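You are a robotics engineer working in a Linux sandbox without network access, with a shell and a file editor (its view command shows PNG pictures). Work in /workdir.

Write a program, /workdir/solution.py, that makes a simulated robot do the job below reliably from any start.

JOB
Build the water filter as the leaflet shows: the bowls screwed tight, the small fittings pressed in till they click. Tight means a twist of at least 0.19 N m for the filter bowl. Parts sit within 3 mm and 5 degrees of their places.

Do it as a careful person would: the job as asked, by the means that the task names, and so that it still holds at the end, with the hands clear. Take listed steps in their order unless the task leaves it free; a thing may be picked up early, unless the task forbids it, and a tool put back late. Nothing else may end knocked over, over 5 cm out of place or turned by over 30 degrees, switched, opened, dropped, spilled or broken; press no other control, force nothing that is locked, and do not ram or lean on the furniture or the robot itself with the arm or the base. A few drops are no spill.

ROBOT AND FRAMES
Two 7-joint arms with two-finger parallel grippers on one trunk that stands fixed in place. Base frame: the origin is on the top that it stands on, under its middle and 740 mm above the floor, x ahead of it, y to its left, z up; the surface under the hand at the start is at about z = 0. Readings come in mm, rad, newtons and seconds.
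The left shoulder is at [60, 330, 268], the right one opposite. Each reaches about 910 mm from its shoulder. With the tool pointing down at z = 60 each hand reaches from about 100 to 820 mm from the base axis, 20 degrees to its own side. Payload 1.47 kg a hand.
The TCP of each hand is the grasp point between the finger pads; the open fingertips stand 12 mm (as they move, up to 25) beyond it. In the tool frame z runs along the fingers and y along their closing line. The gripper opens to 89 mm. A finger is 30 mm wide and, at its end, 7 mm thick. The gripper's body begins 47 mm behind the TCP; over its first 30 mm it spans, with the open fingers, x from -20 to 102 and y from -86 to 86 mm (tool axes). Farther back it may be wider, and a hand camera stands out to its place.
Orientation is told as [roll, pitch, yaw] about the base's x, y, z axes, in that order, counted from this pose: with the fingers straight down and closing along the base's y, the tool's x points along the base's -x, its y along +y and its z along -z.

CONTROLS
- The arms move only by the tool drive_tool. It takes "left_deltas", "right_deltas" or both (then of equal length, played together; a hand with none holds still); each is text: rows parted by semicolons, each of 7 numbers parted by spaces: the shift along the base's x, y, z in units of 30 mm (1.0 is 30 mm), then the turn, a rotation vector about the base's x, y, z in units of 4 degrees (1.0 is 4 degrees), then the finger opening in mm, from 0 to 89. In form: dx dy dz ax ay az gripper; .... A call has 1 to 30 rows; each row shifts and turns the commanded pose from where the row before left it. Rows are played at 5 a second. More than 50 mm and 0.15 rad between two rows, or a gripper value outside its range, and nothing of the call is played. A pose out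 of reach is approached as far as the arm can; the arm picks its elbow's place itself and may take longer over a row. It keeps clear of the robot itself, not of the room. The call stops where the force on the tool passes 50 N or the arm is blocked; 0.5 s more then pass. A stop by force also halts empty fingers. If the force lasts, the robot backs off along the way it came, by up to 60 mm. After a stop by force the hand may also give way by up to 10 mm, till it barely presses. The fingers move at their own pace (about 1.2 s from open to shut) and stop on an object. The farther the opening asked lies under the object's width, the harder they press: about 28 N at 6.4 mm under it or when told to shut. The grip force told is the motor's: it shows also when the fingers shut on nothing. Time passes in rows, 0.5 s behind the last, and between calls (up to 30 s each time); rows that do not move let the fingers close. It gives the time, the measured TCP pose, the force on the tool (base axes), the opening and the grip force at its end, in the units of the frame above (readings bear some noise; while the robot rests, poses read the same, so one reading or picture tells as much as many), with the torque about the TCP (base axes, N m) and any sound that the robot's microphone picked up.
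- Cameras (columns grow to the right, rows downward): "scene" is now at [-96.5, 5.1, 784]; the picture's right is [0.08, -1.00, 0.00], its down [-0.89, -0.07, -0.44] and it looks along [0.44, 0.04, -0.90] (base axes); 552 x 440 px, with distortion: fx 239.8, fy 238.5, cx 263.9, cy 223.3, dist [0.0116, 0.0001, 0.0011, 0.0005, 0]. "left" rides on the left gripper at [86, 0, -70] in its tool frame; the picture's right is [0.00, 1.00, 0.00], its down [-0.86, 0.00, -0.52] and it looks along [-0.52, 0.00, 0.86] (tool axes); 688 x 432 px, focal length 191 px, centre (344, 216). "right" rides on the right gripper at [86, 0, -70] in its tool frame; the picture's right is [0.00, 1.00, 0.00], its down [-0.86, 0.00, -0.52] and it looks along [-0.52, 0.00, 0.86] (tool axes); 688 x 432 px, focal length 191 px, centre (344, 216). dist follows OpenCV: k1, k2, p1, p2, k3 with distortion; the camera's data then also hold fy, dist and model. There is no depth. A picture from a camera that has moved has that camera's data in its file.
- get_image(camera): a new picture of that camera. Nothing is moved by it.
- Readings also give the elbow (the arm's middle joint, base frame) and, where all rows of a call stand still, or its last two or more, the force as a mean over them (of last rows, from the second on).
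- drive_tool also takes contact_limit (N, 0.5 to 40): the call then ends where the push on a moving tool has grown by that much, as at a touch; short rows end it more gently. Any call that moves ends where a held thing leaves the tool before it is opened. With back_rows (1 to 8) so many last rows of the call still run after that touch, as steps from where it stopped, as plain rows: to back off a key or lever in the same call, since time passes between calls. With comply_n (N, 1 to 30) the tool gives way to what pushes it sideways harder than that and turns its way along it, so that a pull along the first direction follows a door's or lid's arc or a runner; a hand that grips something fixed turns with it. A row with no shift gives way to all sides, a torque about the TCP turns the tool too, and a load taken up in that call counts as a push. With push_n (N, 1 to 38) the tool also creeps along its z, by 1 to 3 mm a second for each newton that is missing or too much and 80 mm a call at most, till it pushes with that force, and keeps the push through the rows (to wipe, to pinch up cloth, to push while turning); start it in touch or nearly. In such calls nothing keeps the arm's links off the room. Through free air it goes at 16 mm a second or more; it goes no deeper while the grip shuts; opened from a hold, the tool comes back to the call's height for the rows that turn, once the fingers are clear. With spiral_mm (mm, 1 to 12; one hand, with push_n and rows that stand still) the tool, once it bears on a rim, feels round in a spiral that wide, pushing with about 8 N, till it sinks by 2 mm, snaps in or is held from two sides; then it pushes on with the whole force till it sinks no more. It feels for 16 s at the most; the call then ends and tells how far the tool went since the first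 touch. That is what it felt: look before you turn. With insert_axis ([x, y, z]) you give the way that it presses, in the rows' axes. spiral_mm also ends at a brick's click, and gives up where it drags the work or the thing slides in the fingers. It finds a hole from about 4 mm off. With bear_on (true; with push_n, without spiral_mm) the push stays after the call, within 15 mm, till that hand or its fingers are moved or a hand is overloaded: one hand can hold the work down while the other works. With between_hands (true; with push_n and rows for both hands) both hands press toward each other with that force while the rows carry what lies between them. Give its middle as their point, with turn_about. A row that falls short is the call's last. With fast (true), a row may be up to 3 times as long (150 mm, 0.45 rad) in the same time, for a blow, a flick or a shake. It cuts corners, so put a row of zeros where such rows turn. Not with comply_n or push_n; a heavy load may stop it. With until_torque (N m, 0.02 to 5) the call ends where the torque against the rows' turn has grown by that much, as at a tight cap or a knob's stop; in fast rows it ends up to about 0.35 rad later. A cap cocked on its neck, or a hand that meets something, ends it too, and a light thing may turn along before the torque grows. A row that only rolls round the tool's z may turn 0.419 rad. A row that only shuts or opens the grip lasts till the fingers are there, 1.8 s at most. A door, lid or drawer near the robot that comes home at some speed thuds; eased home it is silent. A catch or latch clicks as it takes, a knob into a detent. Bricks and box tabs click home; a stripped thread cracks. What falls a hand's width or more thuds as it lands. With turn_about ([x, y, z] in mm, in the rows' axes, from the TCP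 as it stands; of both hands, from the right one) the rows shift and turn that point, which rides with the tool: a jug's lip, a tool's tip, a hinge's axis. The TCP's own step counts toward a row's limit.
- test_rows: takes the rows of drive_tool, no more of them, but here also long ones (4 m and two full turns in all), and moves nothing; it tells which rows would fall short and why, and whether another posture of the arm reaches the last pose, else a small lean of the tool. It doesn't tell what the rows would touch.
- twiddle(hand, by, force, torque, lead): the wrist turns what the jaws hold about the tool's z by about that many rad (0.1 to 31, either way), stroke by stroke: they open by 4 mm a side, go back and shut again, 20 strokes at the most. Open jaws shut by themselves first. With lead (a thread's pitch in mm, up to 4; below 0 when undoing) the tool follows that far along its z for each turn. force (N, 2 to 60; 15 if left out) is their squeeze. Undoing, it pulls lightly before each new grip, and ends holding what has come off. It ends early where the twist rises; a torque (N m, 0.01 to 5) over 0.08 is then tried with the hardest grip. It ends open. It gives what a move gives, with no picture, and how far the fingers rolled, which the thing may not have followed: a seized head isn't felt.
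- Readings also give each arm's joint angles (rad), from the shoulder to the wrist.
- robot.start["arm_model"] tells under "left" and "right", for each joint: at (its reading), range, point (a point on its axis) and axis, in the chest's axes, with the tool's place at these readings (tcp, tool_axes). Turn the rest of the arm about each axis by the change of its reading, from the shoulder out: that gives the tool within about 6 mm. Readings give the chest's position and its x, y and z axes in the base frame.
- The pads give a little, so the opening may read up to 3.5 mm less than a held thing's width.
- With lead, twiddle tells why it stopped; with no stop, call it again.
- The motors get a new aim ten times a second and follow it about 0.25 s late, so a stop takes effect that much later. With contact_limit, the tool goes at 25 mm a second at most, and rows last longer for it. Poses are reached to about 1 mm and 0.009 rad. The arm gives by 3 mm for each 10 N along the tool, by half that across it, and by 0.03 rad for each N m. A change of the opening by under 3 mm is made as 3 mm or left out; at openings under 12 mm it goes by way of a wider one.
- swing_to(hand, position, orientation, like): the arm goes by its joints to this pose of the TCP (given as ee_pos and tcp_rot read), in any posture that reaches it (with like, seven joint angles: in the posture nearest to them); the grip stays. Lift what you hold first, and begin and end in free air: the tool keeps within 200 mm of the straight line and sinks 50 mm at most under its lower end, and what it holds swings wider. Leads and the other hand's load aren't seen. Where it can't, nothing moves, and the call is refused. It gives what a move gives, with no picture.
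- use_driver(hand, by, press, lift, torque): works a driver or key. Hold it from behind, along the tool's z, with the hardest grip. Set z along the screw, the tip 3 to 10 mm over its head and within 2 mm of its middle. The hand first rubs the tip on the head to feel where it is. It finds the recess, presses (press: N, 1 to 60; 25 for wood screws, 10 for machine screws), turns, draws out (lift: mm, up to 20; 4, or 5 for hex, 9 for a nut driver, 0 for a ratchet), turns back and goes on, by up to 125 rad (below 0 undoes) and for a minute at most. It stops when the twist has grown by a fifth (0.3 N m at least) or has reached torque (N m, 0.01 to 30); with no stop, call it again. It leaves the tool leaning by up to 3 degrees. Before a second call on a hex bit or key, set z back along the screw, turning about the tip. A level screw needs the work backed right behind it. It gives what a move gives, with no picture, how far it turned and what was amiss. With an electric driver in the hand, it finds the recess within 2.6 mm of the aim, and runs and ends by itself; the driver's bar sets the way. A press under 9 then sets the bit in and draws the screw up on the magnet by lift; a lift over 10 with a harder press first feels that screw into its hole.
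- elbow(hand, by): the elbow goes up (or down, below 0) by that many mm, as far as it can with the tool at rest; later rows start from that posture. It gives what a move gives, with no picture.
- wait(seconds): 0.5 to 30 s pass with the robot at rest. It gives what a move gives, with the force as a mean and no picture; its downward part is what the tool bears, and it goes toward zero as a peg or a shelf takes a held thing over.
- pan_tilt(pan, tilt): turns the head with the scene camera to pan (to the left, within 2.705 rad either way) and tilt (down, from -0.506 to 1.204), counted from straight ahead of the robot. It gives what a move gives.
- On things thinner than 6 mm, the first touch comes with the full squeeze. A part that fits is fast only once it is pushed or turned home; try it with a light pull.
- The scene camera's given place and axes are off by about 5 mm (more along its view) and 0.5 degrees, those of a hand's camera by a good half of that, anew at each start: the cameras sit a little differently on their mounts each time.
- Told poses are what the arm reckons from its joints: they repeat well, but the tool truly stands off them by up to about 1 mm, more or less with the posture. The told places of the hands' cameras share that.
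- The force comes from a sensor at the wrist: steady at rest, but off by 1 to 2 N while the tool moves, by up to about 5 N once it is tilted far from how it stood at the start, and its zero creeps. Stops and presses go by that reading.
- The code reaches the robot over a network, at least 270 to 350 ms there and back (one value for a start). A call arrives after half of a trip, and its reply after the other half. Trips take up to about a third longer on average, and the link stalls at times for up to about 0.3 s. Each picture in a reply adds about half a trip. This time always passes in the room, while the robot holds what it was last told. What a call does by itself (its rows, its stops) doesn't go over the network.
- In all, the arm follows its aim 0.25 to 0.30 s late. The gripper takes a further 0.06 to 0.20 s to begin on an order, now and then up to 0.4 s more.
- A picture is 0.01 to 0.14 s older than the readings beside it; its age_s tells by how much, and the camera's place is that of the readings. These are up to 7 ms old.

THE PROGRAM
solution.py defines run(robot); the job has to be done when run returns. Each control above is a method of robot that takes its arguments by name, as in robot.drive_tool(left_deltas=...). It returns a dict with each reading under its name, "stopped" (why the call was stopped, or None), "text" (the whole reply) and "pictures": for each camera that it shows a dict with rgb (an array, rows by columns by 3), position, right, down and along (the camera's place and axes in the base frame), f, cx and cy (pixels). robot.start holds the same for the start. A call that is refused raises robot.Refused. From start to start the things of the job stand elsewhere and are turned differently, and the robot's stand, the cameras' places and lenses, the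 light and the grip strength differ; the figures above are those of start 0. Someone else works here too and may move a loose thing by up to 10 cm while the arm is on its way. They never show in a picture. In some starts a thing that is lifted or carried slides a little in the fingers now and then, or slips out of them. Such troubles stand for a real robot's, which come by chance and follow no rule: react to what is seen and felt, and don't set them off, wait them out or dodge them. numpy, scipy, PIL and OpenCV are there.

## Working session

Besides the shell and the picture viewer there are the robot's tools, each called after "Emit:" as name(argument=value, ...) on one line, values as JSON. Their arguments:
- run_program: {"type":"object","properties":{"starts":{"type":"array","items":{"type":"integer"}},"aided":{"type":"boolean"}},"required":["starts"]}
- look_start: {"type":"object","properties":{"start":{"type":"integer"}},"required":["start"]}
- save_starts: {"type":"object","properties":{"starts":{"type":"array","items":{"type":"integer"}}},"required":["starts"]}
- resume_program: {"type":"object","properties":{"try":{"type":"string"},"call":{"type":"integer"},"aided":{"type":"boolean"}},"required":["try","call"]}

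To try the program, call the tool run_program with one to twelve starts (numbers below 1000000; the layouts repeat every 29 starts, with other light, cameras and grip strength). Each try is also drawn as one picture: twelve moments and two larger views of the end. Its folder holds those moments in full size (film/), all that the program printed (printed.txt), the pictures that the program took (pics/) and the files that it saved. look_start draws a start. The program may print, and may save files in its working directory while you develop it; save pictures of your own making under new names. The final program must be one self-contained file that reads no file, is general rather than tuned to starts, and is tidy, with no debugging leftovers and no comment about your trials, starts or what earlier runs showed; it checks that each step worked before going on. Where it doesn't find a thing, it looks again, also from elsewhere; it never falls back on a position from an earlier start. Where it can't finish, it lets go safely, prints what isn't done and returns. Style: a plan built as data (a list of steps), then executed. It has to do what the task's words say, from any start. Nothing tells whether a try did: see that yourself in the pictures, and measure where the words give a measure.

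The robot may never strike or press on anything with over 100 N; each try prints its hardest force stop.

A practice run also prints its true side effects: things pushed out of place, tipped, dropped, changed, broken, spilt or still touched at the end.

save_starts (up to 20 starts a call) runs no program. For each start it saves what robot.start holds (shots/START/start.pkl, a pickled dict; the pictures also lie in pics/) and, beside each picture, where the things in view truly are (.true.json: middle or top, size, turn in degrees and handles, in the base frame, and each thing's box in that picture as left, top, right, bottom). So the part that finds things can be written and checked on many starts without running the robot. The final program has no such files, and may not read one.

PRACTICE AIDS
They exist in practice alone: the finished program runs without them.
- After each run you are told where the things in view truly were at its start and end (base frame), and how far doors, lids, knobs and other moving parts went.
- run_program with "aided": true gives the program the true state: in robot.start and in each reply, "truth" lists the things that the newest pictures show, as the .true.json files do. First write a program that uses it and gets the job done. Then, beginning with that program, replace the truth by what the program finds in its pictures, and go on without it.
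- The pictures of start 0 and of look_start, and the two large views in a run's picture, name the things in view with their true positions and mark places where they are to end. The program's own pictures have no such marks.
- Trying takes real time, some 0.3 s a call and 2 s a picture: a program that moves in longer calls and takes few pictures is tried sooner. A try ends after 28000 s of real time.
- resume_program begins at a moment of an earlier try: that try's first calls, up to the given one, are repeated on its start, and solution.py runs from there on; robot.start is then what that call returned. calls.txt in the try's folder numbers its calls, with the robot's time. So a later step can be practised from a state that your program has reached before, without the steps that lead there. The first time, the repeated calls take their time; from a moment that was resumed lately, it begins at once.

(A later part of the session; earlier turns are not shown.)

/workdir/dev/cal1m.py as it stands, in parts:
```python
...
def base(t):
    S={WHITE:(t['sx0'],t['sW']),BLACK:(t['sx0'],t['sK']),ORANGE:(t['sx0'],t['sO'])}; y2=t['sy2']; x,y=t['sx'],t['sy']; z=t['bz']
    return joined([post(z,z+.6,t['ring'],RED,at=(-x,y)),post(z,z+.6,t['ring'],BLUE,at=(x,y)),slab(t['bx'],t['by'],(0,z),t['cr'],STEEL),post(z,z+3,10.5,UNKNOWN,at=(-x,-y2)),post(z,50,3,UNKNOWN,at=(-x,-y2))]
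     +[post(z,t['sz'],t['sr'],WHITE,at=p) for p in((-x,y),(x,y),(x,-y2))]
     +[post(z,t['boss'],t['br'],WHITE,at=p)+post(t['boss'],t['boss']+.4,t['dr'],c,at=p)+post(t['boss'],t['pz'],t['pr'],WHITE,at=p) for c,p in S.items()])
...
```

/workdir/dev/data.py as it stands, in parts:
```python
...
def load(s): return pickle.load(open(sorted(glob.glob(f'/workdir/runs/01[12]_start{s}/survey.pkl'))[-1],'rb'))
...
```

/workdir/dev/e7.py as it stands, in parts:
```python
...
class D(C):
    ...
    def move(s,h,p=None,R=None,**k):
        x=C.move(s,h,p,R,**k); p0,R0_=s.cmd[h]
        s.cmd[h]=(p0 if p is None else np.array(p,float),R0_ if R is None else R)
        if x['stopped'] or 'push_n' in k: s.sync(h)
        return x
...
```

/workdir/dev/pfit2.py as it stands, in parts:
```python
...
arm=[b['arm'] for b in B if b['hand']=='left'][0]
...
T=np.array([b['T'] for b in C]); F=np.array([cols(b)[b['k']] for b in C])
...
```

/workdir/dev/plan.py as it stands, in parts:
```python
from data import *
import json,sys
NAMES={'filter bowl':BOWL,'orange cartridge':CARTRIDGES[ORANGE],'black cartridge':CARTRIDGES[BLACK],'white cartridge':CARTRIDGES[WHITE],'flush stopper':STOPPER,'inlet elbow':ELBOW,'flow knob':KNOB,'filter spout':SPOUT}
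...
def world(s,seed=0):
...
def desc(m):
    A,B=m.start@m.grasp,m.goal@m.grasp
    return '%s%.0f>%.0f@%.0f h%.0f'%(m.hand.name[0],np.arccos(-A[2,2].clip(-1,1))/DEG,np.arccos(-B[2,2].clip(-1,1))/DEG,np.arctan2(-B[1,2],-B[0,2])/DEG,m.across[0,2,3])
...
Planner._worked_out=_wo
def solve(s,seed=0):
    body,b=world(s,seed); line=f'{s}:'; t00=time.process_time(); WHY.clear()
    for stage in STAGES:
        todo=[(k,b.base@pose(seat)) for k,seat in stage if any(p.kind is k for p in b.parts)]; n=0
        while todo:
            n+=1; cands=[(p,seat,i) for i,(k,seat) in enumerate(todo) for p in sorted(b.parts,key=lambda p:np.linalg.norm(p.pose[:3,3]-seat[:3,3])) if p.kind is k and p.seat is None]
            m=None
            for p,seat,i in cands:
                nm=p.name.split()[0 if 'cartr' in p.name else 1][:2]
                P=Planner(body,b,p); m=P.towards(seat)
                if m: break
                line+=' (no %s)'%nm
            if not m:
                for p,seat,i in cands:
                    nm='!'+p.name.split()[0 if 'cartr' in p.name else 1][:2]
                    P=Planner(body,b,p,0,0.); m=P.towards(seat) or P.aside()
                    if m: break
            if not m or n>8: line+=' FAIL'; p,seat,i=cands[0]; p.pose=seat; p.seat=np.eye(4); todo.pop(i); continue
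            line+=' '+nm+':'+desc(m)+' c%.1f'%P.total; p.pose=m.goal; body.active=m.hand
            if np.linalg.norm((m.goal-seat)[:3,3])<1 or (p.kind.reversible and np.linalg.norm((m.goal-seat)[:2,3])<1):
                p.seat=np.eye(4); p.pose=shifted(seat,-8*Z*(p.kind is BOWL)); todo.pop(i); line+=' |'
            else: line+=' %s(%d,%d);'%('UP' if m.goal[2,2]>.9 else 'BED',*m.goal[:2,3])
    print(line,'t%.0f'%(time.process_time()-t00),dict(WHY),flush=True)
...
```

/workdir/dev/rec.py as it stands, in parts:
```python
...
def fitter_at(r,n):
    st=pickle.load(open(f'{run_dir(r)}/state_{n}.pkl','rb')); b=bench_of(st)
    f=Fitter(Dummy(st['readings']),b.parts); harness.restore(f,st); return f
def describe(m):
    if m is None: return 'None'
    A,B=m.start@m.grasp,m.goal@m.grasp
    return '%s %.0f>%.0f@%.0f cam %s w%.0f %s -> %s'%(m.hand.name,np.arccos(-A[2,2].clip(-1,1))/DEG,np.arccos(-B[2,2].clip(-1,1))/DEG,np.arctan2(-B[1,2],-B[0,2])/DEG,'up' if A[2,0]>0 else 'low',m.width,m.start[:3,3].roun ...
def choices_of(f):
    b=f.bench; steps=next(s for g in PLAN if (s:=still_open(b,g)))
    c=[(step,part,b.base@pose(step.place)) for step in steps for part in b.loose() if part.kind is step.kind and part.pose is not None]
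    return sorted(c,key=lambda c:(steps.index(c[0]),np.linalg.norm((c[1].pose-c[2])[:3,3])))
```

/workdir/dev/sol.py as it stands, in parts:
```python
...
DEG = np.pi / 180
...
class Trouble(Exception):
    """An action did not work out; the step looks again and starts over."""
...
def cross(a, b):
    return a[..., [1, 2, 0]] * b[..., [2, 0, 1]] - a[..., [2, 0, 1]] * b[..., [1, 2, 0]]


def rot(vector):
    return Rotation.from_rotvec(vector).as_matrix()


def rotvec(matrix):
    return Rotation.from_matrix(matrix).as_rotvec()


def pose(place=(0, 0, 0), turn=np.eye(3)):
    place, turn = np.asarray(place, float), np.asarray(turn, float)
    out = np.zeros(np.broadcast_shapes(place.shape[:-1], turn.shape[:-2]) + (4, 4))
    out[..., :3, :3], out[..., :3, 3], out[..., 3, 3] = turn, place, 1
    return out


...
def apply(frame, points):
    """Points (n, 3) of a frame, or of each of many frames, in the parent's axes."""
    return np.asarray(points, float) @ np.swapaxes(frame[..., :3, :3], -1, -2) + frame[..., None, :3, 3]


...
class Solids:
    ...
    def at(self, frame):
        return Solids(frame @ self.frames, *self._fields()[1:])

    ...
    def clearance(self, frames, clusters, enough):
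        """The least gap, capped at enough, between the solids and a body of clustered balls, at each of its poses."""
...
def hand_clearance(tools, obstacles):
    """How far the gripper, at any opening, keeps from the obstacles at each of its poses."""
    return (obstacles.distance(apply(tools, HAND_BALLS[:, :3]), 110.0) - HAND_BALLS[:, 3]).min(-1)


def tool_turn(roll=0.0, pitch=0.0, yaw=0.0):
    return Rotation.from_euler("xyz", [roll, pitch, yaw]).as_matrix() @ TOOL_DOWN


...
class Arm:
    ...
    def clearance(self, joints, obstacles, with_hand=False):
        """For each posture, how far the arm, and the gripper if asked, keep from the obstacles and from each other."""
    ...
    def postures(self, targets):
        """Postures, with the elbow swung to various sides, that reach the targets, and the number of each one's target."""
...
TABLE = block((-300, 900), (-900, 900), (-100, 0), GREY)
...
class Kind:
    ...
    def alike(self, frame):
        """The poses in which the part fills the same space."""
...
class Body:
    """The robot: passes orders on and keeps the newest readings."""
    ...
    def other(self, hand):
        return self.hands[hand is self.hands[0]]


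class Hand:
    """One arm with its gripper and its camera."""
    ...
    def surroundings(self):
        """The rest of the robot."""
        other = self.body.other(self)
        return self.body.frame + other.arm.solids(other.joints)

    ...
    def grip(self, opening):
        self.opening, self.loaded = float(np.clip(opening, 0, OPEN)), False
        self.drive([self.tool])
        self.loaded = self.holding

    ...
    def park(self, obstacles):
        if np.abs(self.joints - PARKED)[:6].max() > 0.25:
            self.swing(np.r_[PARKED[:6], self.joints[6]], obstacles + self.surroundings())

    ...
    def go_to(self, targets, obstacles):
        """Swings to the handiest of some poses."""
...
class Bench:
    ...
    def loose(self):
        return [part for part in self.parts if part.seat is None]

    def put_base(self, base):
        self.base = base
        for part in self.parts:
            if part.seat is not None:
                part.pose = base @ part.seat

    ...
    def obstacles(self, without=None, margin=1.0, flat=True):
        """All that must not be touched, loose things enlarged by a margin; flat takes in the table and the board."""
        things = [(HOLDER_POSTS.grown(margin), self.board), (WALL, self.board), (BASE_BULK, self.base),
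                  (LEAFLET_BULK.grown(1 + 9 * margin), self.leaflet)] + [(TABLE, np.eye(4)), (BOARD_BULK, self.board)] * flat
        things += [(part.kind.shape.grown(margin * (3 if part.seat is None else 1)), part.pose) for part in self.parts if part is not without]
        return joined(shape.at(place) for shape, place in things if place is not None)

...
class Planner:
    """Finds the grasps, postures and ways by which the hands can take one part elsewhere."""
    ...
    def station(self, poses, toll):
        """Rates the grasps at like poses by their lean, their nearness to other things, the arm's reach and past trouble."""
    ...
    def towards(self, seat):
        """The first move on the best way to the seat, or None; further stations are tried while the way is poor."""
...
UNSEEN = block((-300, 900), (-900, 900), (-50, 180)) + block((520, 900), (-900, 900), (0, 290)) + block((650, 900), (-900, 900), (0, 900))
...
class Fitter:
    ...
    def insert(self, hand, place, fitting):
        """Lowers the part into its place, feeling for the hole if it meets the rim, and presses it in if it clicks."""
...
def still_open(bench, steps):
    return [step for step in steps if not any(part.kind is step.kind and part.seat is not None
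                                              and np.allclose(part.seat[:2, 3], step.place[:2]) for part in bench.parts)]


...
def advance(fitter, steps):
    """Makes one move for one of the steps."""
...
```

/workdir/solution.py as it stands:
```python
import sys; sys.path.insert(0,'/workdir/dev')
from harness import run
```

```bash
cd /workdir/dev && cat > t23.py <<'E'
from rec import *
import time,collections
WHY=collections.Counter(); _w=Planner._worked_out
def _wo(s,*a):
    m=_w(s,*a); WHY[s.why]+=1; return m
Planner._worked_out=_wo
for r,n in [('014_start1',93),('014_start22',255)]:
    f=fitter_at(r,n); b=f.bench
    print(r,b.base[:3,3],[(p.name[:7],p.pose[:3,3].round(),p.pose[:3,2].round(1)) for p in b.loose()])
    for step,part,seat in choices_of(f):
      for margin in (1.,0.):
        WHY.clear(); P=Planner(f.body,b,part,margin); g=P.station(part.kind.alike(seat)[:24],1.)
        print(step.name,margin,'start',np.isfinite(P.start.costs).sum((1,2)),P.start.costs.min((1,2)),'goal',np.isfinite(g.costs).sum((1,2)),g.costs.min((1,2)),describe(P.towards(seat)),dict(WHY))
E
OMP_NUM_THREADS=1 OPENBLAS_NUM_THREADS=1 python3 t23.py; grep -m6 "MOVE\|TROUBLE" <(sed -n '/^\[93\]/,$p' ../runs/014_start1/brief.txt) | cut -c1-220;  grep -m6 "MOVE\|TROUBLE" <(sed -n '/^\[255\]/,$p' ../runs/014_start22/brief.txt) | cut -c1-220
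```

```text
014_start1 [246.75  34.68   7.98] [('bowl', array([371., 187.,  36.]), array([ 0.7,  0.7, -0. ])), ('bowl', array([ 307., -245.,   41.]), array([-0. , -1. , -0.1])), ('bowl', array([ 359., -155.,    8.]), array([-0., -0.,  1.])), ('orange ', array([ 176., -315.,   17.]), array([-0.2, -1. , -0. ])), ('flow kn', array([351., -22.,   8.]), array([-0., -0.,  1.])), ('flush s', array([304., 380.,  17.]), array([ 0.2, -1. ,  0. ])), ('inlet e', array([305., 309.,  16.]), array([ 0.5, -0.9,  0. ])), ('spout', array([403., -51.,  10.]), array([ 0. , -0.1,  1. ]))]
orange cartridge 1.0 start [  0 378] [ inf 1.57] goal [5041 4805] [0.14 0.2 ] None {}
orange cartridge 0.0 start [  0 855] [ inf 1.35] goal [5196 4960] [0.14 0.2 ] None {}
014_start22 [195.87 -14.94   8.  ] [('bowl', array([ 168., -349.,   36.]), array([ 0.1,  1. , -0. ])), ('flow kn', array([ 291., -134.,    8.]), array([0., 0., 1.])), ('flush s', array([307., 376.,   9.]), array([1., 0., 0.])), ('inlet e', array([318., 261.,  10.]), array([ 0. , -0.1,  1. ])), ('spout', array([ 351., -101.,   10.]), array([ 0., -0.,  1.]))]
right bowl 1.0 start [0 0] [inf inf] goal [3271 2815] [0.19 0.34] None {}
right bowl 0.0 start [0 0] [inf inf] goal [3404 2948] [0.19 0.33] None {}
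[93] MOVE orange cartridge left 52>38@-105 cam up w 35.0 [ 164. -386.   17.] -> [247. -47.  52.] final t205 cpu38
[97] TROUBLE swing_to was refused: it found no way there; nothing moved
[136] MOVE orange cartridge left 52>38@-105 cam up w 35.0 [ 164. -386.   17.] -> [247. -47.  52.] final t284 cpu52
[145] TROUBLE swing_to was refused: it found no way there; nothing moved
[176] MOVE orange cartridge left 52>38@-105 cam up w 35.0 [ 164. -386.   17.] -> [247. -47.  52.] final t372 cpu68
[185] TROUBLE swing_to was refused: it found no way there; nothing moved
[255] MOVE bowl left 40>52@-30 cam up w 56.0 [ 168. -349.   36.] -> [195. -97.  48.] final t584 cpu48
[266] TROUBLE swing_to was refused: it found no way there; nothing moved
[304] MOVE bowl left 40>52@-30 cam up w 56.0 [ 170. -349.   36.] -> [196. -96.  48.] final t677 cpu62
[312] TROUBLE swing_to was refused: it found no way there; nothing moved
[343] MOVE bowl left 41>52@-30 cam up w 56.0 [ 169. -349.   36.] -> [196. -96.  48.] final t762 cpu78
[351] TROUBLE swing_to was refused: it found no way there; nothing moved
```

```bash
cd /workdir/dev && grep "MOVE\|TROUBLE" <(sed -n '/^\[93\]/,$p' ../runs/014_start1/brief.txt) | sed -n '7,22p' | cut -c1-150;  grep "MOVE\|TROUBLE" <(sed -n '/^\[255\]/,$p' ../runs/014_start22/brief.txt) | sed -n '7,13p'| cut -c1-150; cat probe.py | head -30; python3 - <<'E'
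import json
for s in range(29):
    th={}
    for c in ['scene','left','right']:
        for t in json.load(open(f'../shots/{s}/pics/000_{c}.true.json'))['things']: th[(t['name'],tuple(t['centre']))]=t
    out=[]
    for t in th.values():
        x,y,_=t['centre']; d=((x-60)**2+(abs(y)-330)**2)**.5
        if d<190 and 'board' not in t['name']: out.append('%s(%d,%d) d%d yaw%d t%d'%(t['name'][-9:],x,y,d,t['yaw'],t['tilt']))
    if out: print(s,out)
E
```

```text
[216] MOVE orange cartridge left 38>52@-90 cam low w 35.0 [ 164. -386.   17.] -> [247. -47.  52.] final t463 cpu85
[225] TROUBLE swing_to was refused: it found no way there; nothing moved
[256] MOVE orange cartridge left 38>52@-90 cam low w 35.0 [ 164. -386.   17.] -> [247. -48.  52.] final t554 cpu103
[265] TROUBLE swing_to was refused: it found no way there; nothing moved
[296] MOVE orange cartridge left 38>52@-90 cam low w 35.0 [ 164. -386.   17.] -> [247. -47.  52.] final t646 cpu123
[305] TROUBLE swing_to was refused: it found no way there; nothing moved
[336] MOVE orange cartridge left 38>52@-90 cam low w 35.0 [ 164. -386.   17.] -> [247. -48.  52.] final t739 cpu140
[345] TROUBLE swing_to was refused: it found no way there; nothing moved
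[376] MOVE orange cartridge left 38>52@-90 cam low w 35.0 [ 164. -386.   17.] -> [246. -48.  52.] final t829 cpu160
[385] TROUBLE swing_to was refused: it found no way there; nothing moved
[416] MOVE orange cartridge left 52>38@-105 cam up w 35.0 [ 164. -386.   17.] -> [247. -48.  52.] final t921 cpu178
[425] TROUBLE swing_to was refused: it found no way there; nothing moved
[456] MOVE orange cartridge left 38>52@-90 cam low w 35.0 [ 164. -386.   17.] -> [247. -47.  52.] final t1014 cpu195
[465] TROUBLE swing_to was refused: it found no way there; nothing moved
[497] MOVE orange cartridge left 60>30@-105 cam up w 35.0 [ 164. -386.   17.] -> [247. -47.  52.] final t1104 cpu213
[506] TROUBLE swing_to was refused: it found no way there; nothing moved
[382] MOVE bowl left 40>52@-30 cam up w 56.0 [ 169. -349.   36.] -> [196. -96.  48.] final t849 cpu94
[390] TROUBLE swing_to was refused: it found no way there; nothing moved
[422] MOVE bowl left 47>45@-45 cam up w 56.0 [ 169. -348.   36.] -> [196. -96.  48.] final t936 cpu111
[437] TROUBLE the fingers met something above the bowl
[476] MOVE bowl left 30>60@-45 cam low w 56.0 [ 169. -348.   36.] -> [196. -96.  48.] final t1053 cpu128
[485] TROUBLE swing_to was refused: it found no way there; nothing moved
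[522] MOVE bowl right 33>60@-30 cam up w 56.0 [ 169. -348.   36.] -> [196. -96.  48.] final t1152 cpu146
import sys,pickle,time,re
sys.path.insert(0,'/workdir/dev')
from sol import *
def run(robot):
    body=Body(robot); t0=time.time(); rng=np.random.default_rng(int(abs(robot.start['right_ee_pos'][0])*10))
    out=[]; 
    for hand in body.hands[::1 if rng.random()<.5 else -1][:1]:
        other=body.other(hand); other.park(UNSEEN)
        for home in ((330,130),(330,380)):
          hand.go_to([pose((home[0],hand.side*home[1],260),tool_turn(yaw=hand.side*np.pi))],UNSEEN+hand.surroundings())
          n=0; t1=time.time()
          while n<260 and time.time()-t1<200:
            what=rng.choice(['own','mast','other'],p=[.6,.2,.2] if home[1]>200 else [.2,.4,.4])
            c={'own':hand.arm.foot,'mast':np.zeros(3),'other':other.arm.foot}[what]
            a=rng.uniform(-1.5,1.5); out_=np.array([np.cos(a),np.sin(a),0]); lean=rng.uniform(0,65)*DEG; az=a+rng.normal()*1.0
            turn=rot(lean*np.array([-np.sin(az),np.cos(az),0]))@tool_turn(yaw=rng.uniform(-np.pi,np.pi))
            z=rng.choice([rng.uniform(15,60),rng.uniform(60,260)])
            A=pose(c+out_*250+z*Z,turn); B=pose(c+out_*50+z*Z,turn)
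            first=line_of_poses(hand.tool,A,40,.15); second=line_of_poses(A,B,10)
            passed,fine=hand.arm.follow(hand.joints[None],np.concatenate([first,second[:8]]))
            if not fine[0] or hand.arm.clearance(passed[0,:len(first)],hand.surroundings(),True).min()<45: continue
            path=np.concatenate([[hand.tool],line_of_poses(hand.tool,A,1e3,1e3),second]); g=rng.choice([89,30])
            sh,tu=np.diff(path[:,:3,3],axis=0),rotvec(path[1:,:3,:3]@np.swapaxes(path[:-1,:3,:3],1,2))
            rows=';'.join(' '.join(f'{v:.4f}' for v in (*s/30,*t/(4*DEG),g)) for s,t in zip(sh,tu))
            try: r=robot.test_rows(**{hand.name+'_deltas':rows})
            except robot.Refused as e: print(e); continue
            n+=1
            if len(out)<2: print(r['text'][:600])
            out.append(dict(hand=hand.name,what=what,joints=hand.joints,other=other.joints,first=first,second=second,g=g,text=r['text']))
    pickle.dump(dict(start={k:v for k,v in robot.start.items() if k!='pictures'},probes=out),open('probe.pkl','wb')); print(len(out),time.time()-t0)
0 ['cartridge(97,-211) d124 yaw145 t90']
1 ['cartridge(220,240) d183 yaw-48 t0', 'cartridge(170,-350) d111 yaw170 t90']
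2 ['cartridge(191,240) d158 yaw-34 t0', 'cartridge(139,-230) d127 yaw-93 t90']
3 ['cartridge(139,410) d112 yaw-107 t90', 'h stopper(123,494) d175 yaw149 t90']
4 ['cartridge(127,-158) d184 yaw-97 t90', 'cartridge(187,308) d128 yaw179 t0', 'cartridge(226,-277) d174 yaw-170 t0']
5 ['cartridge(127,-242) d110 yaw87 t90']
6 ['cartridge(198,317) d138 yaw47 t0', 'cartridge(229,-300) d171 yaw-3 t90']
8 ['cartridge(119,-208) d135 yaw90 t90', 'let elbow(169,232) d146 yaw168 t90']
9 ['cartridge(200,-229) d172 yaw-7 t0', 'cartridge(130,194) d152 yaw-21 t0', 'cartridge(205,-304) d147 yaw-66 t0', 'let elbow(198,227) d172 yaw152 t90', 'h stopper(167,273) d121 yaw100 t90']
10 ['cartridge(197,-262) d152 yaw-27 t0', 'let elbow(186,235) d157 yaw-122 t90', 'h stopper(238,346) d178 yaw-144 t90']
12 ['cartridge(133,-241) d115 yaw111 t0', 'let elbow(136,189) d160 yaw-155 t90']
13 ['cartridge(185,349) d126 yaw0 t0']
14 ['cartridge(226,294) d169 yaw105 t0', 'cartridge(225,-343) d165 yaw-165 t90']
15 ['cartridge(193,283) d141 yaw-95 t0', 'let elbow(193,234) d164 yaw25 t90']
16 ['cartridge(127,-172) d171 yaw174 t90']
17 ['cartridge(185,-211) d172 yaw-54 t0', 'cartridge(223,307) d164 yaw-120 t0', 'cartridge(214,-272) d164 yaw-177 t0']
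18 ['cartridge(212,-342) d152 yaw-87 t90']
19 ['cartridge(130,-218) d132 yaw81 t90']
20 ['cartridge(185,243) d152 yaw19 t0', 'lter bowl(212,-256) d169 yaw176 t90']
21 ['cartridge(129,187) d158 yaw47 t0', 'let elbow(153,262) d115 yaw94 t90']
22 ['cartridge(240,-337) d180 yaw173 t0', 'lter bowl(176,-301) d119 yaw-90 t90']
23 ['cartridge(192,-274) d143 yaw-131 t0', 'let elbow(163,268) d120 yaw-167 t90']
24 ['cartridge(221,262) d174 yaw160 t0', 'cartridge(207,-343) d147 yaw92 t90']
25 ['cartridge(225,323) d165 yaw98 t0']
26 ['cartridge(216,-237) d181 yaw-24 t0', 'cartridge(127,256) d99 yaw89 t90', 'let elbow(187,290) d133 yaw-167 t90']
27 ['cartridge(203,359) d145 yaw-180 t0', 'cartridge(130,-231) d121 yaw41 t90']
28 ['cartridge(199,-254) d158 yaw-99 t0', 'let elbow(173,262) d131 yaw178 t90']
```

```bash
cd /workdir/dev && python3 - <<'E'
s=open('plan.py').read()
i=s.index('def solve(')
s=s[:i]+'''class Sim(Fitter):
    def __init__(s,body,bench): s.body,s.bench,s.in_doubt,s.line,s.n=body,bench,False,'',0
    def carry_out(s,part,move,fitting):
        nm=part.name.split()[0 if 'cartr' in part.name else 1][:2]
        s.line+=' '+nm+':'+desc(move).split('@')[0]+('' if fitting not in (ON_A_TOP,IN_A_HOLDER) else '%s(%d,%d)'%('UP' if move.goal[2,2]>.9 else 'BED',*move.goal[:2,3]))
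        part.pose=move.goal; s.body.active=move.hand; part.clicked=fitting.clicks; s.n+=1
    def recheck(s,*a): pass
    def confirm(s,*a): pass
    def screw_tight(s,*a): pass
Hand.look=lambda s:None
def solve(s,seed=0):
    body,b=world(s,seed); f=Sim(body,b); t00=time.process_time(); WHY.clear()
    for stage in PLAN:
        n0=f.n
        while steps:=[st for st in still_open(b,stage) if any(p.kind is st.kind for p in b.loose())]:
            try:
                advance(f,steps)
                if f.n-n0>4+len(stage): raise Trouble('loop')
            except Trouble as e:
                st=steps[0]; p=min((p for p in b.loose() if p.kind is st.kind),key=lambda p:np.linalg.norm(p.pose[:3,3]-b.base[:3,3])); f.line+=' FAIL(%s %s)'%(st.name,p.pose[:2,3].round()); p.seat=pose(st.place); b.put_base(b.base); n0=f.n
    print(f'{s}: n{len(b.parts)}',f.line,'t%.0f'%(time.process_time()-t00),flush=True)
if __name__=='__main__':
    for s in map(int,sys.argv[1:]): solve(s)
'''
open('plan.py','w').write(s)
E
export OMP_NUM_THREADS=1 OPENBLAS_NUM_THREADS=1; (python3 plan.py $(seq 0 2 28) > /tmp/a.txt 2>&1 &  python3 plan.py $(seq 1 2 27) > /tmp/b.txt 2>&1; wait); cat /tmp/a.txt /tmp/b.txt | sort -n
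```

```text
                                             ^^^^
                                             ^^^^
                                    ~~~~~^^^
                                    ~~~~~^^^
    body,b=world(s,seed); f=Sim(body,b); t00=time.process_time(); WHY.clear()
    body,b=world(s,seed); f=Sim(body,b); t00=time.process_time(); WHY.clear()
    for s in map(int,sys.argv[1:]): solve(s)
    for s in map(int,sys.argv[1:]): solve(s)
  File "/workdir/dev/plan.py", line 47, in solve
  File "/workdir/dev/plan.py", line 47, in solve
  File "/workdir/dev/plan.py", line 58, in <module>
  File "/workdir/dev/plan.py", line 58, in <module>
NameError: name 'time' is not defined. Did you mean: 'tile'? Or did you forget to import 'time'?
NameError: name 'time' is not defined. Did you mean: 'tile'? Or did you forget to import 'time'?
Traceback (most recent call last):
Traceback (most recent call last):
```

```bash
cd /workdir/dev && sed -i 's/^import json,sys/import json,sys,time/' plan.py && cat > planall.sh <<'E'
#!/bin/bash
cd /workdir/dev; export OMP_NUM_THREADS=1 OPENBLAS_NUM_THREADS=1
echo ${@:-$(seq 0 28)} | tr ' ' '\n' | xargs -P2 -n1 python3 plan.py > /tmp/plan.txt 2>&1; sort -n /tmp/plan.txt
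E
bash planall.sh
```

```text
Still running in the background as job /tmp/bash_jobs.1000/1e381b94bb3f (pid 5237).
```

```bash
sort -n /tmp/plan.txt | sed -E 's/ [a-z]{2}:[lr][0-9]+>[0-9]+( |$)/ . /g; s/ [a-z]{2}:[lr][0-9]+>[0-9]+( |$)/ . /g; s/  +/ /g' | cut -c1-260
```

```text
0: n10 . . . . . . st:l14>15BED(366,-110) . el:l16>15BED(316,-112) el:r60>30UP(368,411) . . . t25
1: n10 . . kn:r1>0UP(440,-320) bo:l0>0UP(395,490) sp:r14>15UP(248,320) bo:l5>15BED(407,-190) bo:r0>0BED(455,-533) bo:r1>0BED(365,-263) FAIL(orange cartridge [ 164. -386.]) . . . . el:r62>30UP(403,-49) . . . t104
2: n10 . . . . . . st:l15>15BED(320,-206) . el:r38>52UP(368,310) . . . t23
3: n10 . . kn:l1>0UP(290,-155) el:l26>30BED(396,182) el:r0>0BED(312,-468) st:l18>15BED(403,174) st:l15>15BED(364,18) st:r15>15BED(411,160) FAIL(black cartridge [173. 400.]) . . . st:r0>0BED(394,-56) . el:r60>30UP(368,411) . . . t110
4: n10 . . . . . . . el:l7>15BED(331,-202) el:r60>30UP(368,309) . . . t24
5: n10 . . bo:l15>15BED(383,460) sp:r11>15UP(248,321) kn:r0>0UP(380,-140) kn:r0>0UP(395,55) kn:r0>0UP(380,-140) kn:r0>0UP(395,55) FAIL(orange cartridge [ 163. -244.]) . . . . el:r38>52UP(368,310) . . . t243
6: n10 . . . . . . st:l2>0BED(366,-155) . el:l2>0BED(331,-157) el:r60>30UP(366,359) . . . t22
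7: n10 . . . . . . st:l2>0BED(366,-155) . el:r35>52UP(367,360) . . . t20
8: n10 . . . . . . . kn:l0>0UP(335,-215) sp:r11>15UP(248,321) sp:r15>15UP(368,310) sp:r15>15UP(403,-50) sp:r15>15UP(248,321) sp:r15>15UP(368,310) FAIL(inlet elbow [179. 252.]) . . t137
9: n10 . . . . . . st:r32>30BED(311,-230) . el:r38>52UP(317,260) . . . t18
10: n10 . wh:r21>15BED(406,-531) . . bo:r0>0BED(415,-542) . . . st:r15>15BED(380,38) . el:r0>0BED(389,34) el:r38>52UP(368,310) . . . t26
11: n10 . . . . bo:r0>0BED(430,-527) . . . el:r30>60UP(368,310) . . . t18
12: n10 . . . . . . . el:l52>38UP(318,260) . . . t15
13: n10 . . . . . . . el:l19>52UP(367,360) . . . t16
14: n10 . . bo:r45>45UP(350,-470) . . . . st:l0>0BED(326,-200) . el:r38>52UP(368,310) . . . t29
15: n10 . . . . . . . el:r0>0BED(361,207) el:l60>30UP(368,310) . . . t17
16: n10 . . or:r15>15BED(406,-531) . . . . . el:l0>0BED(316,-172) el:r60>30UP(368,360) . . . t24
17: n10 . . . . . . . el:l0>0BED(316,87) el:l52>38UP(318,310) . . . t20
18: n10 . . . bo:r15>0BED(430,-542) . . . st:l28>60BED(326,429) . el:l65>30UP(367,310) . . . t17
19: n10 . . . . . . st:l2>0BED(326,-200) . el:l3>0BED(331,-202) el:r60>30UP(368,310) . . . t23
20: n10 . . . . bo:l0>0BED(322,-190) . . . el:l0>0BED(348,-192) el:r60>30UP(368,310) . . . t19
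21: n10 . . . . . . st:l29>60BED(335,386) . kn:l2>0UP(335,-215) sp:r3>0UP(317,260) sp:r0>0UP(352,-100) sp:r0>0UP(317,260) sp:r0>0UP(352,-100) sp:r0>0UP(317,260) FAIL(inlet elbow [154. 284.]) . . t119
22: n10 . . . . . kn:l11>15UP(335,145) sp:r14>15UP(198,271) kn:r0>0UP(335,10) kn:r0>0UP(335,145) kn:r0>0UP(335,10) kn:r0>0UP(335,145) FAIL(right bowl [ 169. -349.]) . . . . t63
23: n10 . . . . . . . el:r30>30BED(370,79) el:l60>30UP(368,310) . . . t21
24: n10 . . or:r21>15BED(436,-318) . . . bo:l0>0BED(340,-172) . . el:l38>52UP(368,310) . . . t18
25: n9 . . . . . . el:l0>0BED(370,-179) . . . t15
26: n10 . . el:r15>15BED(396,32) kn:r0>0UP(350,-4) kn:r0>0UP(395,175) el:l0>0BED(312,488) sp:l19>15UP(368,310) bo:r0>0BED(455,-443) FAIL(black cartridge [163. 255.]) . . . st:l15>15BED(320,-206) . el:l60>30UP(403,-50) . . . t88
27: n10 . . bo:r0>0BED(455,-443) bo:r30>30UP(290,-305) sp:l11>15UP(368,410) bo:l0>0BED(310,-82) bo:r15>15BED(332,-494) kn:r0>0UP(350,-110) FAIL(orange cartridge [ 106. -204.]) . . . st:r30>30BED(349,-238) . el:l0>0BED(322,-226) el:r60>30UP(403,50) . . . t84
28: n10 . . . . . . st:l30>60BED(326,429) . el:r0>0BED(389,34) el:r38>52UP(368,310) . . . t16
```

```bash
cd /workdir/dev && cat > t24.py <<'E'
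from plan import *
CASES={1:('orange',None),3:('black',None),5:('orange',None),8:('elbow',None),21:('elbow',None),22:('bowl',None),26:('black',None),27:('orange',None)}
rng=np.random.default_rng(0)
def case(s):
    body,b=world(s); nm=CASES[s][0]
    p=min((p for p in b.parts if nm in p.name),key=lambda p:min(np.linalg.norm(apply(p.pose,[p.kind.middle])[0]-h.arm.foot) for h in body.hands))
    return body,b,p
if __name__=='__main__':
  print(np.array([world(0)[0].hands[1].arm.low,world(0)[0].hands[1].arm.high]))
  for s in CASES:
    body,b,p=case(s); P=Planner(body,b,p,0.); print(s,p.name,apply(p.pose,[p.kind.middle])[0].round(),p.pose[:3,2].round(1),'options',np.isfinite(P.start.costs).sum((1,2)))
    for side,h in enumerate(body.hands):
        c=P.start.costs[side]; idx=np.argwhere(np.isfinite(c))
        if not len(idx): continue
        idx=idx[rng.permutation(len(idx))[:60]]; T=P.start.poses[idx[:,1]]@P.grasps.frames[idx[:,0]]
        q,w=h.arm.postures(T)
        if not len(q): print('   ',h.name,'no ik'); continue
        cl=h.arm.clearance(q,P.obstacles[side]); cs=h.arm.clearance(q,TABLE.at(pose(-500*Z))); k=cl.argmax()
        print('   ',h.name,'ik',len(set(w)),'/',len(T),'clear>8',len(set(w[cl>8])),'best %.0f self %.0f'%(cl[k],cs[k]),q[k],'lean %.0f w%.0f'%(np.arccos(-T[w[k],2,2])/DEG,P.grasps.widths[idx[w[k],0]]))
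E
OMP_NUM_THREADS=1 OPENBLAS_NUM_THREADS=1 python3 t24.py; cat pfit2.py | head -40
```

```text
[[-3.05 -2.02 -3.05 -0.05 -3.05 -1.66 -3.05]
 [ 3.05  2.06  3.05  3.16  3.05  3.11  3.05]]
1 orange cartridge [ 170. -350.   17.] [ 0.2  1.  -0. ] options [  0 754]
    right ik 47 / 60 clear>8 47 best 58 self 58 [ 0.89 -0.68 -1.33  2.97 -0.73  1.16  0.56] lean 30 w72
3 black cartridge [139. 411.  16.] [-1.   0.3 -0. ] options [10  0]
    left no ik
5 orange cartridge [ 127. -242.   17.] [-1.   0.1  0. ] options [18 18]
    left ik 18 / 18 clear>8 18 best 58 self 58 [ 1.18  0.79  0.06  1.5   0.49  1.12 -2.25] lean 30 w35
    right ik 7 / 18 clear>8 7 best 58 self 58 [ 1.45 -0.81 -1.43  2.98 -0.7   1.09 -2.19] lean 30 w35
8 inlet elbow [169. 232.  12.] [-0.8 -0.6  0. ] options [9 9]
    left no ik
    right ik 9 / 9 clear>8 9 best 58 self 58 [1.25 0.55 0.11 1.94 0.3  0.51 2.  ] lean 15 w39
21 inlet elbow [153. 262.  15.] [-0.5 -0.9 -0.1] options [0 0]
22 filter bowl [ 175. -301.   36.] [0.1 1.  0. ] options [0 0]
26 black cartridge [127. 256.  18.] [-1.  0.  0.] options [0 0]
27 orange cartridge [ 130. -231.   17.] [ 0.7 -0.8  0. ] options [1094 1094]
    left ik 60 / 60 clear>8 60 best 58 self 58 [1.3  0.54 0.1  1.98 0.35 0.52 1.8 ] lean 15 w72
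    right ik 37 / 60 clear>8 37 best 58 self 58 [ 1.51 -0.26 -0.75  2.96 -0.16  0.91 -2.9 ] lean 30 w72
import sys,pickle
sys.path.insert(0,'/workdir/dev')
from sol import *
np.set_printoptions(precision=1,suppress=True,linewidth=200)
from scipy.optimize import least_squares
B,FREE=pickle.load(open('/tmp/B.pkl','rb'))
for b in B: b['T']=b['arm'].tools(b['q'][None])[0]
arm=[b['arm'] for b in B if b['hand']=='left'][0]
real=[pose(p,tool_turn(*np.array(r)*DEG)) for p,r in(((162.9,402.3,98.2),(.6,38.4,-17)),((171.4,400.5,89.6),(1.2,-38,161.9)))]
for T in real: print('real',arm.column.distance(apply(T,HAND_BALLS[:,:3]),300.)-HAND_BALLS[:,3])
def cols(b): return [b['arm'].foot,b['oth'].foot]
C=[]
for b in B:
    hb=apply(b['T'],HAND_BALLS[:,:3]); arm=b['arm']
    gs=[(s.distance(hb,300.)-HAND_BALLS[:,3]).min() for s in(arm.column,b['oth'].column,MAST.grown(-25),arm.solids(b['q'])[:8].grown(-6),b['oth'].solids(b['oq']).grown(-6))]
    b['k']=int(np.argmin(gs)); b['gs']=gs
C=[b for b in B if b['k']<2 and b['s']<9.9 and b['T'][2,3]<170]
T=np.array([b['T'] for b in C]); F=np.array([cols(b)[b['k']] for b in C])
def gap(x,T=T,F=F):
    b=x[:-3].reshape(-1,4); b=np.vstack([b,b*(1,-1,1,1)]); P=apply(T,b[:,:3])-F[:,None]; r=np.linalg.norm(P[...,:2],axis=2); z=P[...,2]
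    d=np.minimum(r-54,np.hypot(r,z-np.clip(z,x[-3],x[-2]))-x[-1])
    return (d-b[:,3]).min(1)
best=None
rng=np.random.default_rng(0)
for t in range(1):
    x0=np.r_[(np.array([(0,48,0,32),(0,62,-45,30),(0,26,-78,42),(88,0,-80,28),(-42,0,-105,34),(0,0,0,30)])+rng.normal(size=(6,4))*(8,8,8,3)).ravel(),rng.uniform(0,60),rng.uniform(60,140),66.]
    r=least_squares(lambda x:np.r_[gap(x),0.02*(x-x0)],x0,loss='soft_l1',f_scale=1.5)
    if best is None or r.cost<best.cost: best=r
print(best.x[:-3].reshape(-1,4).round(),best.x[-3:],len(C),np.quantile(gap(best.x),[0,.02,.1,.5,.9,.98,1]),'real',gap(best.x,np.array(real),np.array([(60,330,0)]*2)))
print('----')
HB=np.array([(0,0,0,30)]+[(a*12,b*51,11,16) for a in(1,-1) for b in(1,-1)]+[(0,b*y,z,r) for b in(1,-1) for y,z,r in((52,-15,24),(66,-48,28),(36,-90,44))]+[(0,0,-130,50),(92,0,-75,27),(55,0,-106,18),(-38,0,-102,37)],float)
for name,H in(('old',HAND_BALLS),('new',HB)):
  for col in (lambda f:post(0,250,54,at=f[:2])+post(0,45,66,at=f[:2]), lambda f:post(0,250,54,at=f[:2])+post(25,100,63,at=f[:2]), lambda f:post(0,250,54,at=f[:2])+post(35,90,66,at=f[:2])+post(0,115,60,at=f[:2])):
    g=[(col(cols(b)[b['k']]).distance(apply(b['T'],H[:,:3]),300.)-H[:,3]).min() for b in B if b['k']<2 and b['s']<9.9]
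    print(name,'col',np.quantile(g,[0,.1,.5,.9,.98,1]))
  for k,nm in((3,'upper'),(4,'other'),(2,'mast')):
    g=[((b['arm'].solids(b['q'])[:8] if k==3 else b['oth'].solids(b['oq']) if k==4 else MAST).distance(apply(b['T'],H[:,:3]),300.)-H[:,3]).min() for b in B if b['k']==k and b['s']<9.9]
    print(name,nm,len(g),np.quantile(g,[0,.1,.5,.9,.98,1]))
```

```bash
cd /workdir/dev && ls -la /tmp/B.pkl; ls ../runs | tail -12 | tr '\n' ' '; cat pfit.py | head -34; OMP_NUM_THREADS=1 python3 pfit2.py
```

```text
-rw-r--r-- 1 agent agent 1318324 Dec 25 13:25 /tmp/B.pkl
012_start7 013_start0 013_start22 014_start0 014_start1 014_start22 014_start3 014_start4 014_start6 015_start0 015_start1 015_start2 import sys,pickle,re,glob,collections
sys.path.insert(0,'/workdir/dev')
from sol import *
np.set_printoptions(precision=1,suppress=True,linewidth=200)
B=[];FREE=[];why=collections.Counter()
for f in sorted(glob.glob('/workdir/runs/015_start*/probe.pkl')):
    d=pickle.load(open(f,'rb')); arms=arms_of(d['start'])
    for p in d['probes']:
        arm=arms[p['hand']]; oth=arms['left' if p['hand']=='right' else 'right']
        m=re.search(r'\(row (\d+): (.*?); short by ([\d.]+) mm and ([\d.]+)',p['text'])
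        passed,fine=arm.follow(p['joints'][None],np.concatenate([p['first'],p['second']])); q=passed[0,len(p['first'])-1:]
        why[m.group(2)[:34] if m else 'ok']+=1
        if not m: k=len(q)
        else:
            k=int(m.group(1))-1; s=float(m.group(3))
            if k<1 or k>=len(q): continue
            if 'meet' in m.group(2):
                t=np.clip(1-s/10,0,1); B.append(dict(hand=p['hand'],q=q[k-1]+t*(q[k]-q[k-1]),why=m.group(2),what=p['what'],g=p['g'],arm=arm,oth=oth,oq=p['other'],s=s))
        FREE.append(dict(q=q[:k],arm=arm,oth=oth,oq=p['other'],g=p['g']))
print(why)
pickle.dump((B,FREE),open('/tmp/B.pkl','wb'))
for b in B:
    arm=b['arm']; T=arm.tools(b['q'][None])[0]; hb=apply(T,HAND_BALLS[:,:3]); ab=arm.balls(b['q'][None])[0]
    S={'col':arm.column,'mast':MAST,'ocol':b['oth'].column,'oarm':b['oth'].solids(b['oq']),'upper':arm.solids(b['q'])[:8]}
    best=[]
    for n,s in S.items():
        h=s.distance(hb,300.)-HAND_BALLS[:,3]; best.append((h.min(),n,'H%d'%h.argmin()))
        sel=WRIST if n=='upper' else ~UPPER_ARM
        a=s.distance(ab[sel],300.)-ARM_BALLS[sel,4]; best.append((a.min(),n,'A%d'%np.flatnonzero(sel)[a.argmin()]))
    b['best']=min(best); b['T']=T
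G=collections.defaultdict(list)
for b in B: G[(b['why'][19:],b['best'][1],b['best'][2])].append(b['best'][0])
for k in sorted(G):
    if len(G[k])>3: print(k,len(G[k]),np.quantile(G[k],[0,.1,.5,.9,1]))
real [ 41.8  82.   30.2  68.2 105.7   7.7  23.1  20.4  29.7  48.9  92.4  94.9  96.3 114.7  91.3]
real [ 47.9  90.5 141.2 146.9  65.3  96.5  93.1 101.6 120.8  98.9  29.6  15.1  28.5  38.2  57.4]
[[  -1.   44.    1.   34.]
 [  -2.   69.  -48.   28.]
 [  -6.   16.  -83.   42.]
 [  99.   11.  -73.   21.]
 [   4.   -0. -106.   79.]
 [   1.   11.   -7.   29.]] [70.  62.7 66.7] 312 [-16.2 -14.   -8.3   0.1   4.2   5.7  18. ] real [0.6 4.8]
----
old col [-20.   -4.2   3.7  13.   16.8  22.5]
old col [-17.   -5.2   3.1   8.6  11.3  18.5]
old col [-17.   -7.3   1.5   6.6  11.3  18.5]
old upper 50 [-54.8 -33.6 -11.8   4.4   7.9   9.6]
old other 19 [-23.6 -15.6  -3.9   9.3  13.1  14.8]
old mast 96 [-56.6 -48.1 -33.5 -13.4  -9.8  -4.8]
new col [-20.   -4.2   3.7  13.   16.8  22.5]
new col [-17.   -5.2   3.1   8.6  11.3  18.5]
new col [-17.   -7.3   1.5   6.6  11.3  18.5]
new upper 50 [-54.8 -33.6 -11.8   4.4   7.9   9.6]
new other 19 [-23.6 -15.6  -3.9   9.3  13.1  14.8]
new mast 96 [-56.6 -48.1 -33.5 -13.4  -9.8  -4.8]
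```

```bash
cd /workdir/dev && cat > probe2.py <<'E'
import sys,pickle,time,re
sys.path.insert(0,'/workdir/dev')
from sol import *
def run(robot):
    body=Body(robot); t0=time.time(); mode=int(abs(robot.start['right_ee_pos'][0])*10)
    mode={int(abs(pickle.load(open(f'/workdir/shots/{s}/start.pkl','rb'))['right_ee_pos'][0])*10):s for s in range(4)}[mode]
    g,az=[(89,50),(25,50),(89,85),(89,0)][mode]; az*=DEG
    hand=body.hands[mode==3]; other=body.other(hand); other.park(UNSEEN); c=body.hands[1].arm.foot; o=np.array([np.cos(az),np.sin(az),0]); t=cross(Z,o); out={}
    for yaw0 in (-90,0,90,180):
        try: hand.go_to([pose(c+280*o+260*Z,tool_turn(yaw=az+yaw0*DEG))],UNSEEN+hand.surroundings())
        except Trouble as e: print(e); continue
        hand.grip(g)
        for (lean,side),z,yaw in product(((0,0),(30,0),(60,0),(0,40),(35,35)),(20,90),range(yaw0-45,yaw0+45,15)):
            turn=rot(lean*DEG*t+side*DEG*o)@tool_turn(yaw=az+yaw*DEG)
            rs=np.arange(260,40,-1.); gaps=hand_clearance(pose(c+rs[:,None]*o+z*Z,turn),body.guards); r0=rs[np.argmax(gaps<3)]
            A=pose(c+o*(r0+60)+z*Z,turn); line=pose(c+(r0+28-2*np.arange(28))[:,None]*o+z*Z,turn)
            path=np.concatenate([[hand.tool,A],line])
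            sh,tu=np.diff(path[:,:3,3],axis=0),rotvec(path[1:,:3,:3]@np.swapaxes(path[:-1,:3,:3],1,2))
            rows=';'.join(' '.join(f'{v:.4f}' for v in (*s/30,*u/(4*DEG),g)) for s,u in zip(sh,tu))
            try: r=robot.test_rows(**{hand.name+'_deltas':rows})
            except robot.Refused as e: continue
            out[lean,side,z,yaw]=dict(path=path[1:],text=r['text'],r0=r0)
        hand.grip(89)
    pickle.dump(dict(g=g,az=az,c=c,hand=hand.name,out=out),open('probe.pkl','wb')); print(mode,len(out),time.time()-t0)
E
cp ../solution.py /tmp/solution_harness.py; cat ../solution.py; sed 's/from harness/from probe2/' /tmp/solution_harness.py > ../solution.py
```

```text
import sys; sys.path.insert(0,'/workdir/dev')
from harness import run
```

Emit:
run_program(starts=[0,1,2,3], aided=true)

```text
start 0: the program ran to its end; ended at 114 s after 258 calls; force stops 0; side effects: none; picture: runs/016_start0/film.png
truly, at the start (base frame, mm): white cartridge middle [126.0, -136.0, 17.0], turned -93.0 degrees; black cartridge middle [423.0, 385.0, 44.0], turned -19.0 degrees; orange cartridge middle [97.0, -211.0, 18.0], turned 145.0 degrees; filter bowl middle [339.0, 279.0, 36.0], turned 94.0 degrees; filter bowl middle [358.0, -55.0, 57.0], turned -90.0 degrees; filter bowl middle [497.0, -126.0, 29.0], turned 26.0 degrees; filter spout middle [403.0, 23.0, 76.0], turned 0.0 degrees; inlet elbow middle [269.0, 379.0, 16.0], turned 19.0 degrees; flush stopper middle [458.0, 449.0, 9.0], turned 102.0 degrees; flow knob middle [359.0, 95.0, 19.0], turned 31.0 degrees; water filter leaflet middle [592.0, 144.0, 133.0], turned -92.0 degrees; beige work board middle [308.0, 135.0, 12.0], turned -90.0 degrees; filter base middle [246.0, 135.0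, 39.0], turned -90.0 degrees
truly, at the end (base frame, mm): white cartridge middle [126.0, -136.0, 17.0], turned -93.0 degrees; black cartridge middle [423.0, 385.0, 44.0], turned -19.0 degrees; orange cartridge middle [97.0, -211.0, 18.0], turned 145.0 degrees; filter bowl middle [339.0, 279.0, 36.0], turned 94.0 degrees; filter bowl middle [358.0, -55.0, 57.0], turned -90.0 degrees; filter bowl middle [497.0, -126.0, 29.0], turned 26.0 degrees; filter spout middle [403.0, 23.0, 76.0], turned 0.0 degrees; inlet elbow middle [269.0, 379.0, 16.0], turned 19.0 degrees; flush stopper middle [458.0, 449.0, 9.0], turned 102.0 degrees; flow knob middle [359.0, 95.0, 19.0], turned 31.0 degrees; filter base middle [246.0, 135.0, 39.0], turned -90.0 degrees; beige work board middle [308.0, 135.0, 12.0], turned -90.0 degrees
0 240 370.356653213501

start 1: the program ran to its end; ended at 125 s after 257 calls; force stops 0; side effects: none; picture: runs/016_start1/film.png
truly, at the start (base frame, mm): white cartridge middle [250.0, -222.0, 44.0], turned -140.0 degrees; black cartridge middle [220.0, 240.0, 44.0], turned -48.0 degrees; orange cartridge middle [170.0, -350.0, 17.0], turned 170.0 degrees; filter bowl middle [403.0, 224.0, 36.0], turned -132.0 degrees; filter bowl middle [358.0, -155.0, 57.0], turned -90.0 degrees; filter bowl middle [306.0, -293.0, 36.0], turned -90.0 degrees; filter spout middle [403.0, -77.0, 76.0], turned 0.0 degrees; inlet elbow middle [323.0, 296.0, 16.0], turned 146.0 degrees; flush stopper middle [308.0, 364.0, 17.0], turned -166.0 degrees; flow knob middle [350.0, -22.0, 19.0], turned 144.0 degrees; filter base middle [246.0, 35.0, 39.0], turned -90.0 degrees; beige work board middle [308.0, 35.0, 12.0], turned -90.0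 degrees; water filter leaflet middle [567.0, 134.0, 133.0], turned -88.0 degrees
truly, at the end (base frame, mm): white cartridge middle [250.0, -222.0, 44.0], turned -140.0 degrees; black cartridge middle [220.0, 240.0, 44.0], turned -48.0 degrees; orange cartridge middle [170.0, -350.0, 17.0], turned 170.0 degrees; filter bowl middle [403.0, 224.0, 36.0], turned -132.0 degrees; filter bowl middle [358.0, -155.0, 57.0], turned -90.0 degrees; filter bowl middle [306.0, -293.0, 36.0], turned -90.0 degrees; filter spout middle [403.0, -77.0, 76.0], turned 0.0 degrees; inlet elbow middle [323.0, 296.0, 16.0], turned 146.0 degrees; flush stopper middle [308.0, 364.0, 17.0], turned -166.0 degrees; flow knob middle [350.0, -22.0, 19.0], turned 144.0 degrees; filter base middle [246.0, 35.0, 39.0], turned -90.0 degrees; beige work board middle [308.0, 35.0, 12.0], turned -90.0 degrees; water filter leaflet middle [567.0, 134.0, 133.0], turned -88.0 degrees
1 240 380.3497965335846

start 2: the program ran to its end; ended at 11 s after 6 calls; force stops 0; side effects: none; picture: runs/016_start2/film.png
truly, at the start (base frame, mm): white cartridge middle [243.0, -175.0, 44.0], turned -37.0 degrees; black cartridge middle [191.0, 240.0, 44.0], turned -34.0 degrees; orange cartridge middle [139.0, -230.0, 18.0], turned -93.0 degrees; filter bowl middle [399.0, 215.0, 36.0], turned 1.0 degrees; filter bowl middle [382.0, 105.0, 36.0], turned 25.0 degrees; filter bowl middle [286.0, -260.0, 36.0], turned -28.0 degrees; filter spout middle [403.0, -77.0, 76.0], turned 0.0 degrees; inlet elbow middle [435.0, 281.0, 16.0], turned 21.0 degrees; flush stopper middle [217.0, 470.0, 10.0], turned -97.0 degrees; flow knob middle [414.0, 13.0, 19.0], turned -99.0 degrees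; water filter leaflet middle [581.0, 105.0, 133.0], turned -90.0 degrees; filter base middle [246.0, 35.0, 39.0], turned -90.0 degrees; beige work board middle [308.0, 35.0, 12.0], turned -90.0 degrees
truly, at the end (base frame, mm): white cartridge middle [243.0, -175.0, 44.0], turned -37.0 degrees; black cartridge middle [191.0, 240.0, 44.0], turned -34.0 degrees; orange cartridge middle [139.0, -230.0, 18.0], turned -93.0 degrees; filter bowl middle [399.0, 215.0, 36.0], turned 1.0 degrees; filter bowl middle [382.0, 105.0, 36.0], turned 25.0 degrees; filter bowl middle [286.0, -260.0, 36.0], turned -28.0 degrees; filter spout middle [403.0, -77.0, 76.0], turned 0.0 degrees; inlet elbow middle [435.0, 281.0, 16.0], turned 21.0 degrees; flush stopper middle [217.0, 470.0, 10.0], turned -97.0 degrees; flow knob middle [414.0, 13.0, 19.0], turned -99.0 degrees; water filter leaflet middle [581.0, 105.0, 133.0], turned -90.0 degrees; filter base middle [246.0, 35.0, 39.0], turned -90.0 degrees; beige work board middle [308.0, 35.0, 12.0], turned -90.0 degrees
the left hand cannot get there
the left hand cannot get there
the left hand cannot get there
the left hand cannot get there
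2 0 13.657337188720703

start 3: the program ran to its end; ended at 108 s after 258 calls; force stops 0; side effects: none; picture: runs/016_start3/film.png
truly, at the start (base frame, mm): white cartridge middle [135.0, -147.0, 18.0], turned 96.0 degrees; black cartridge middle [139.0, 410.0, 17.0], turned -107.0 degrees; orange cartridge middle [306.0, -179.0, 44.0], turned 136.0 degrees; filter bowl middle [406.0, 329.0, 36.0], turned -28.0 degrees; filter bowl middle [404.0, -77.0, 36.0], turned 140.0 degrees; filter bowl middle [421.0, -191.0, 37.0], turned -90.0 degrees; filter spout middle [403.0, 23.0, 76.0], turned 0.0 degrees; inlet elbow middle [251.0, 379.0, 16.0], turned 31.0 degrees; flush stopper middle [123.0, 494.0, 10.0], turned 149.0 degrees; flow knob middle [343.0, 53.0, 19.0], turned 90.0 degrees; filter base middle [246.0, 135.0, 39.0], turned -90.0 degrees; beige work board middle [308.0, 135.0, 12.0], turned -90.0 degrees; water filter leaflet middle [595.0, 71.0, 133.0], turned -88.0 degrees
truly, at the end (base frame, mm): white cartridge middle [135.0, -147.0, 18.0], turned 96.0 degrees; black cartridge middle [139.0, 410.0, 17.0], turned -107.0 degrees; orange cartridge middle [306.0, -179.0, 44.0], turned 136.0 degrees; filter bowl middle [406.0, 329.0, 36.0], turned -28.0 degrees; filter bowl middle [404.0, -77.0, 36.0], turned 140.0 degrees; filter bowl middle [421.0, -191.0, 37.0], turned -90.0 degrees; filter spout middle [403.0, 23.0, 76.0], turned 0.0 degrees; inlet elbow middle [251.0, 379.0, 16.0], turned 31.0 degrees; flush stopper middle [123.0, 494.0, 10.0], turned 149.0 degrees; flow knob middle [343.0, 53.0, 19.0], turned 90.0 degrees
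3 240 335.17744612693787
```

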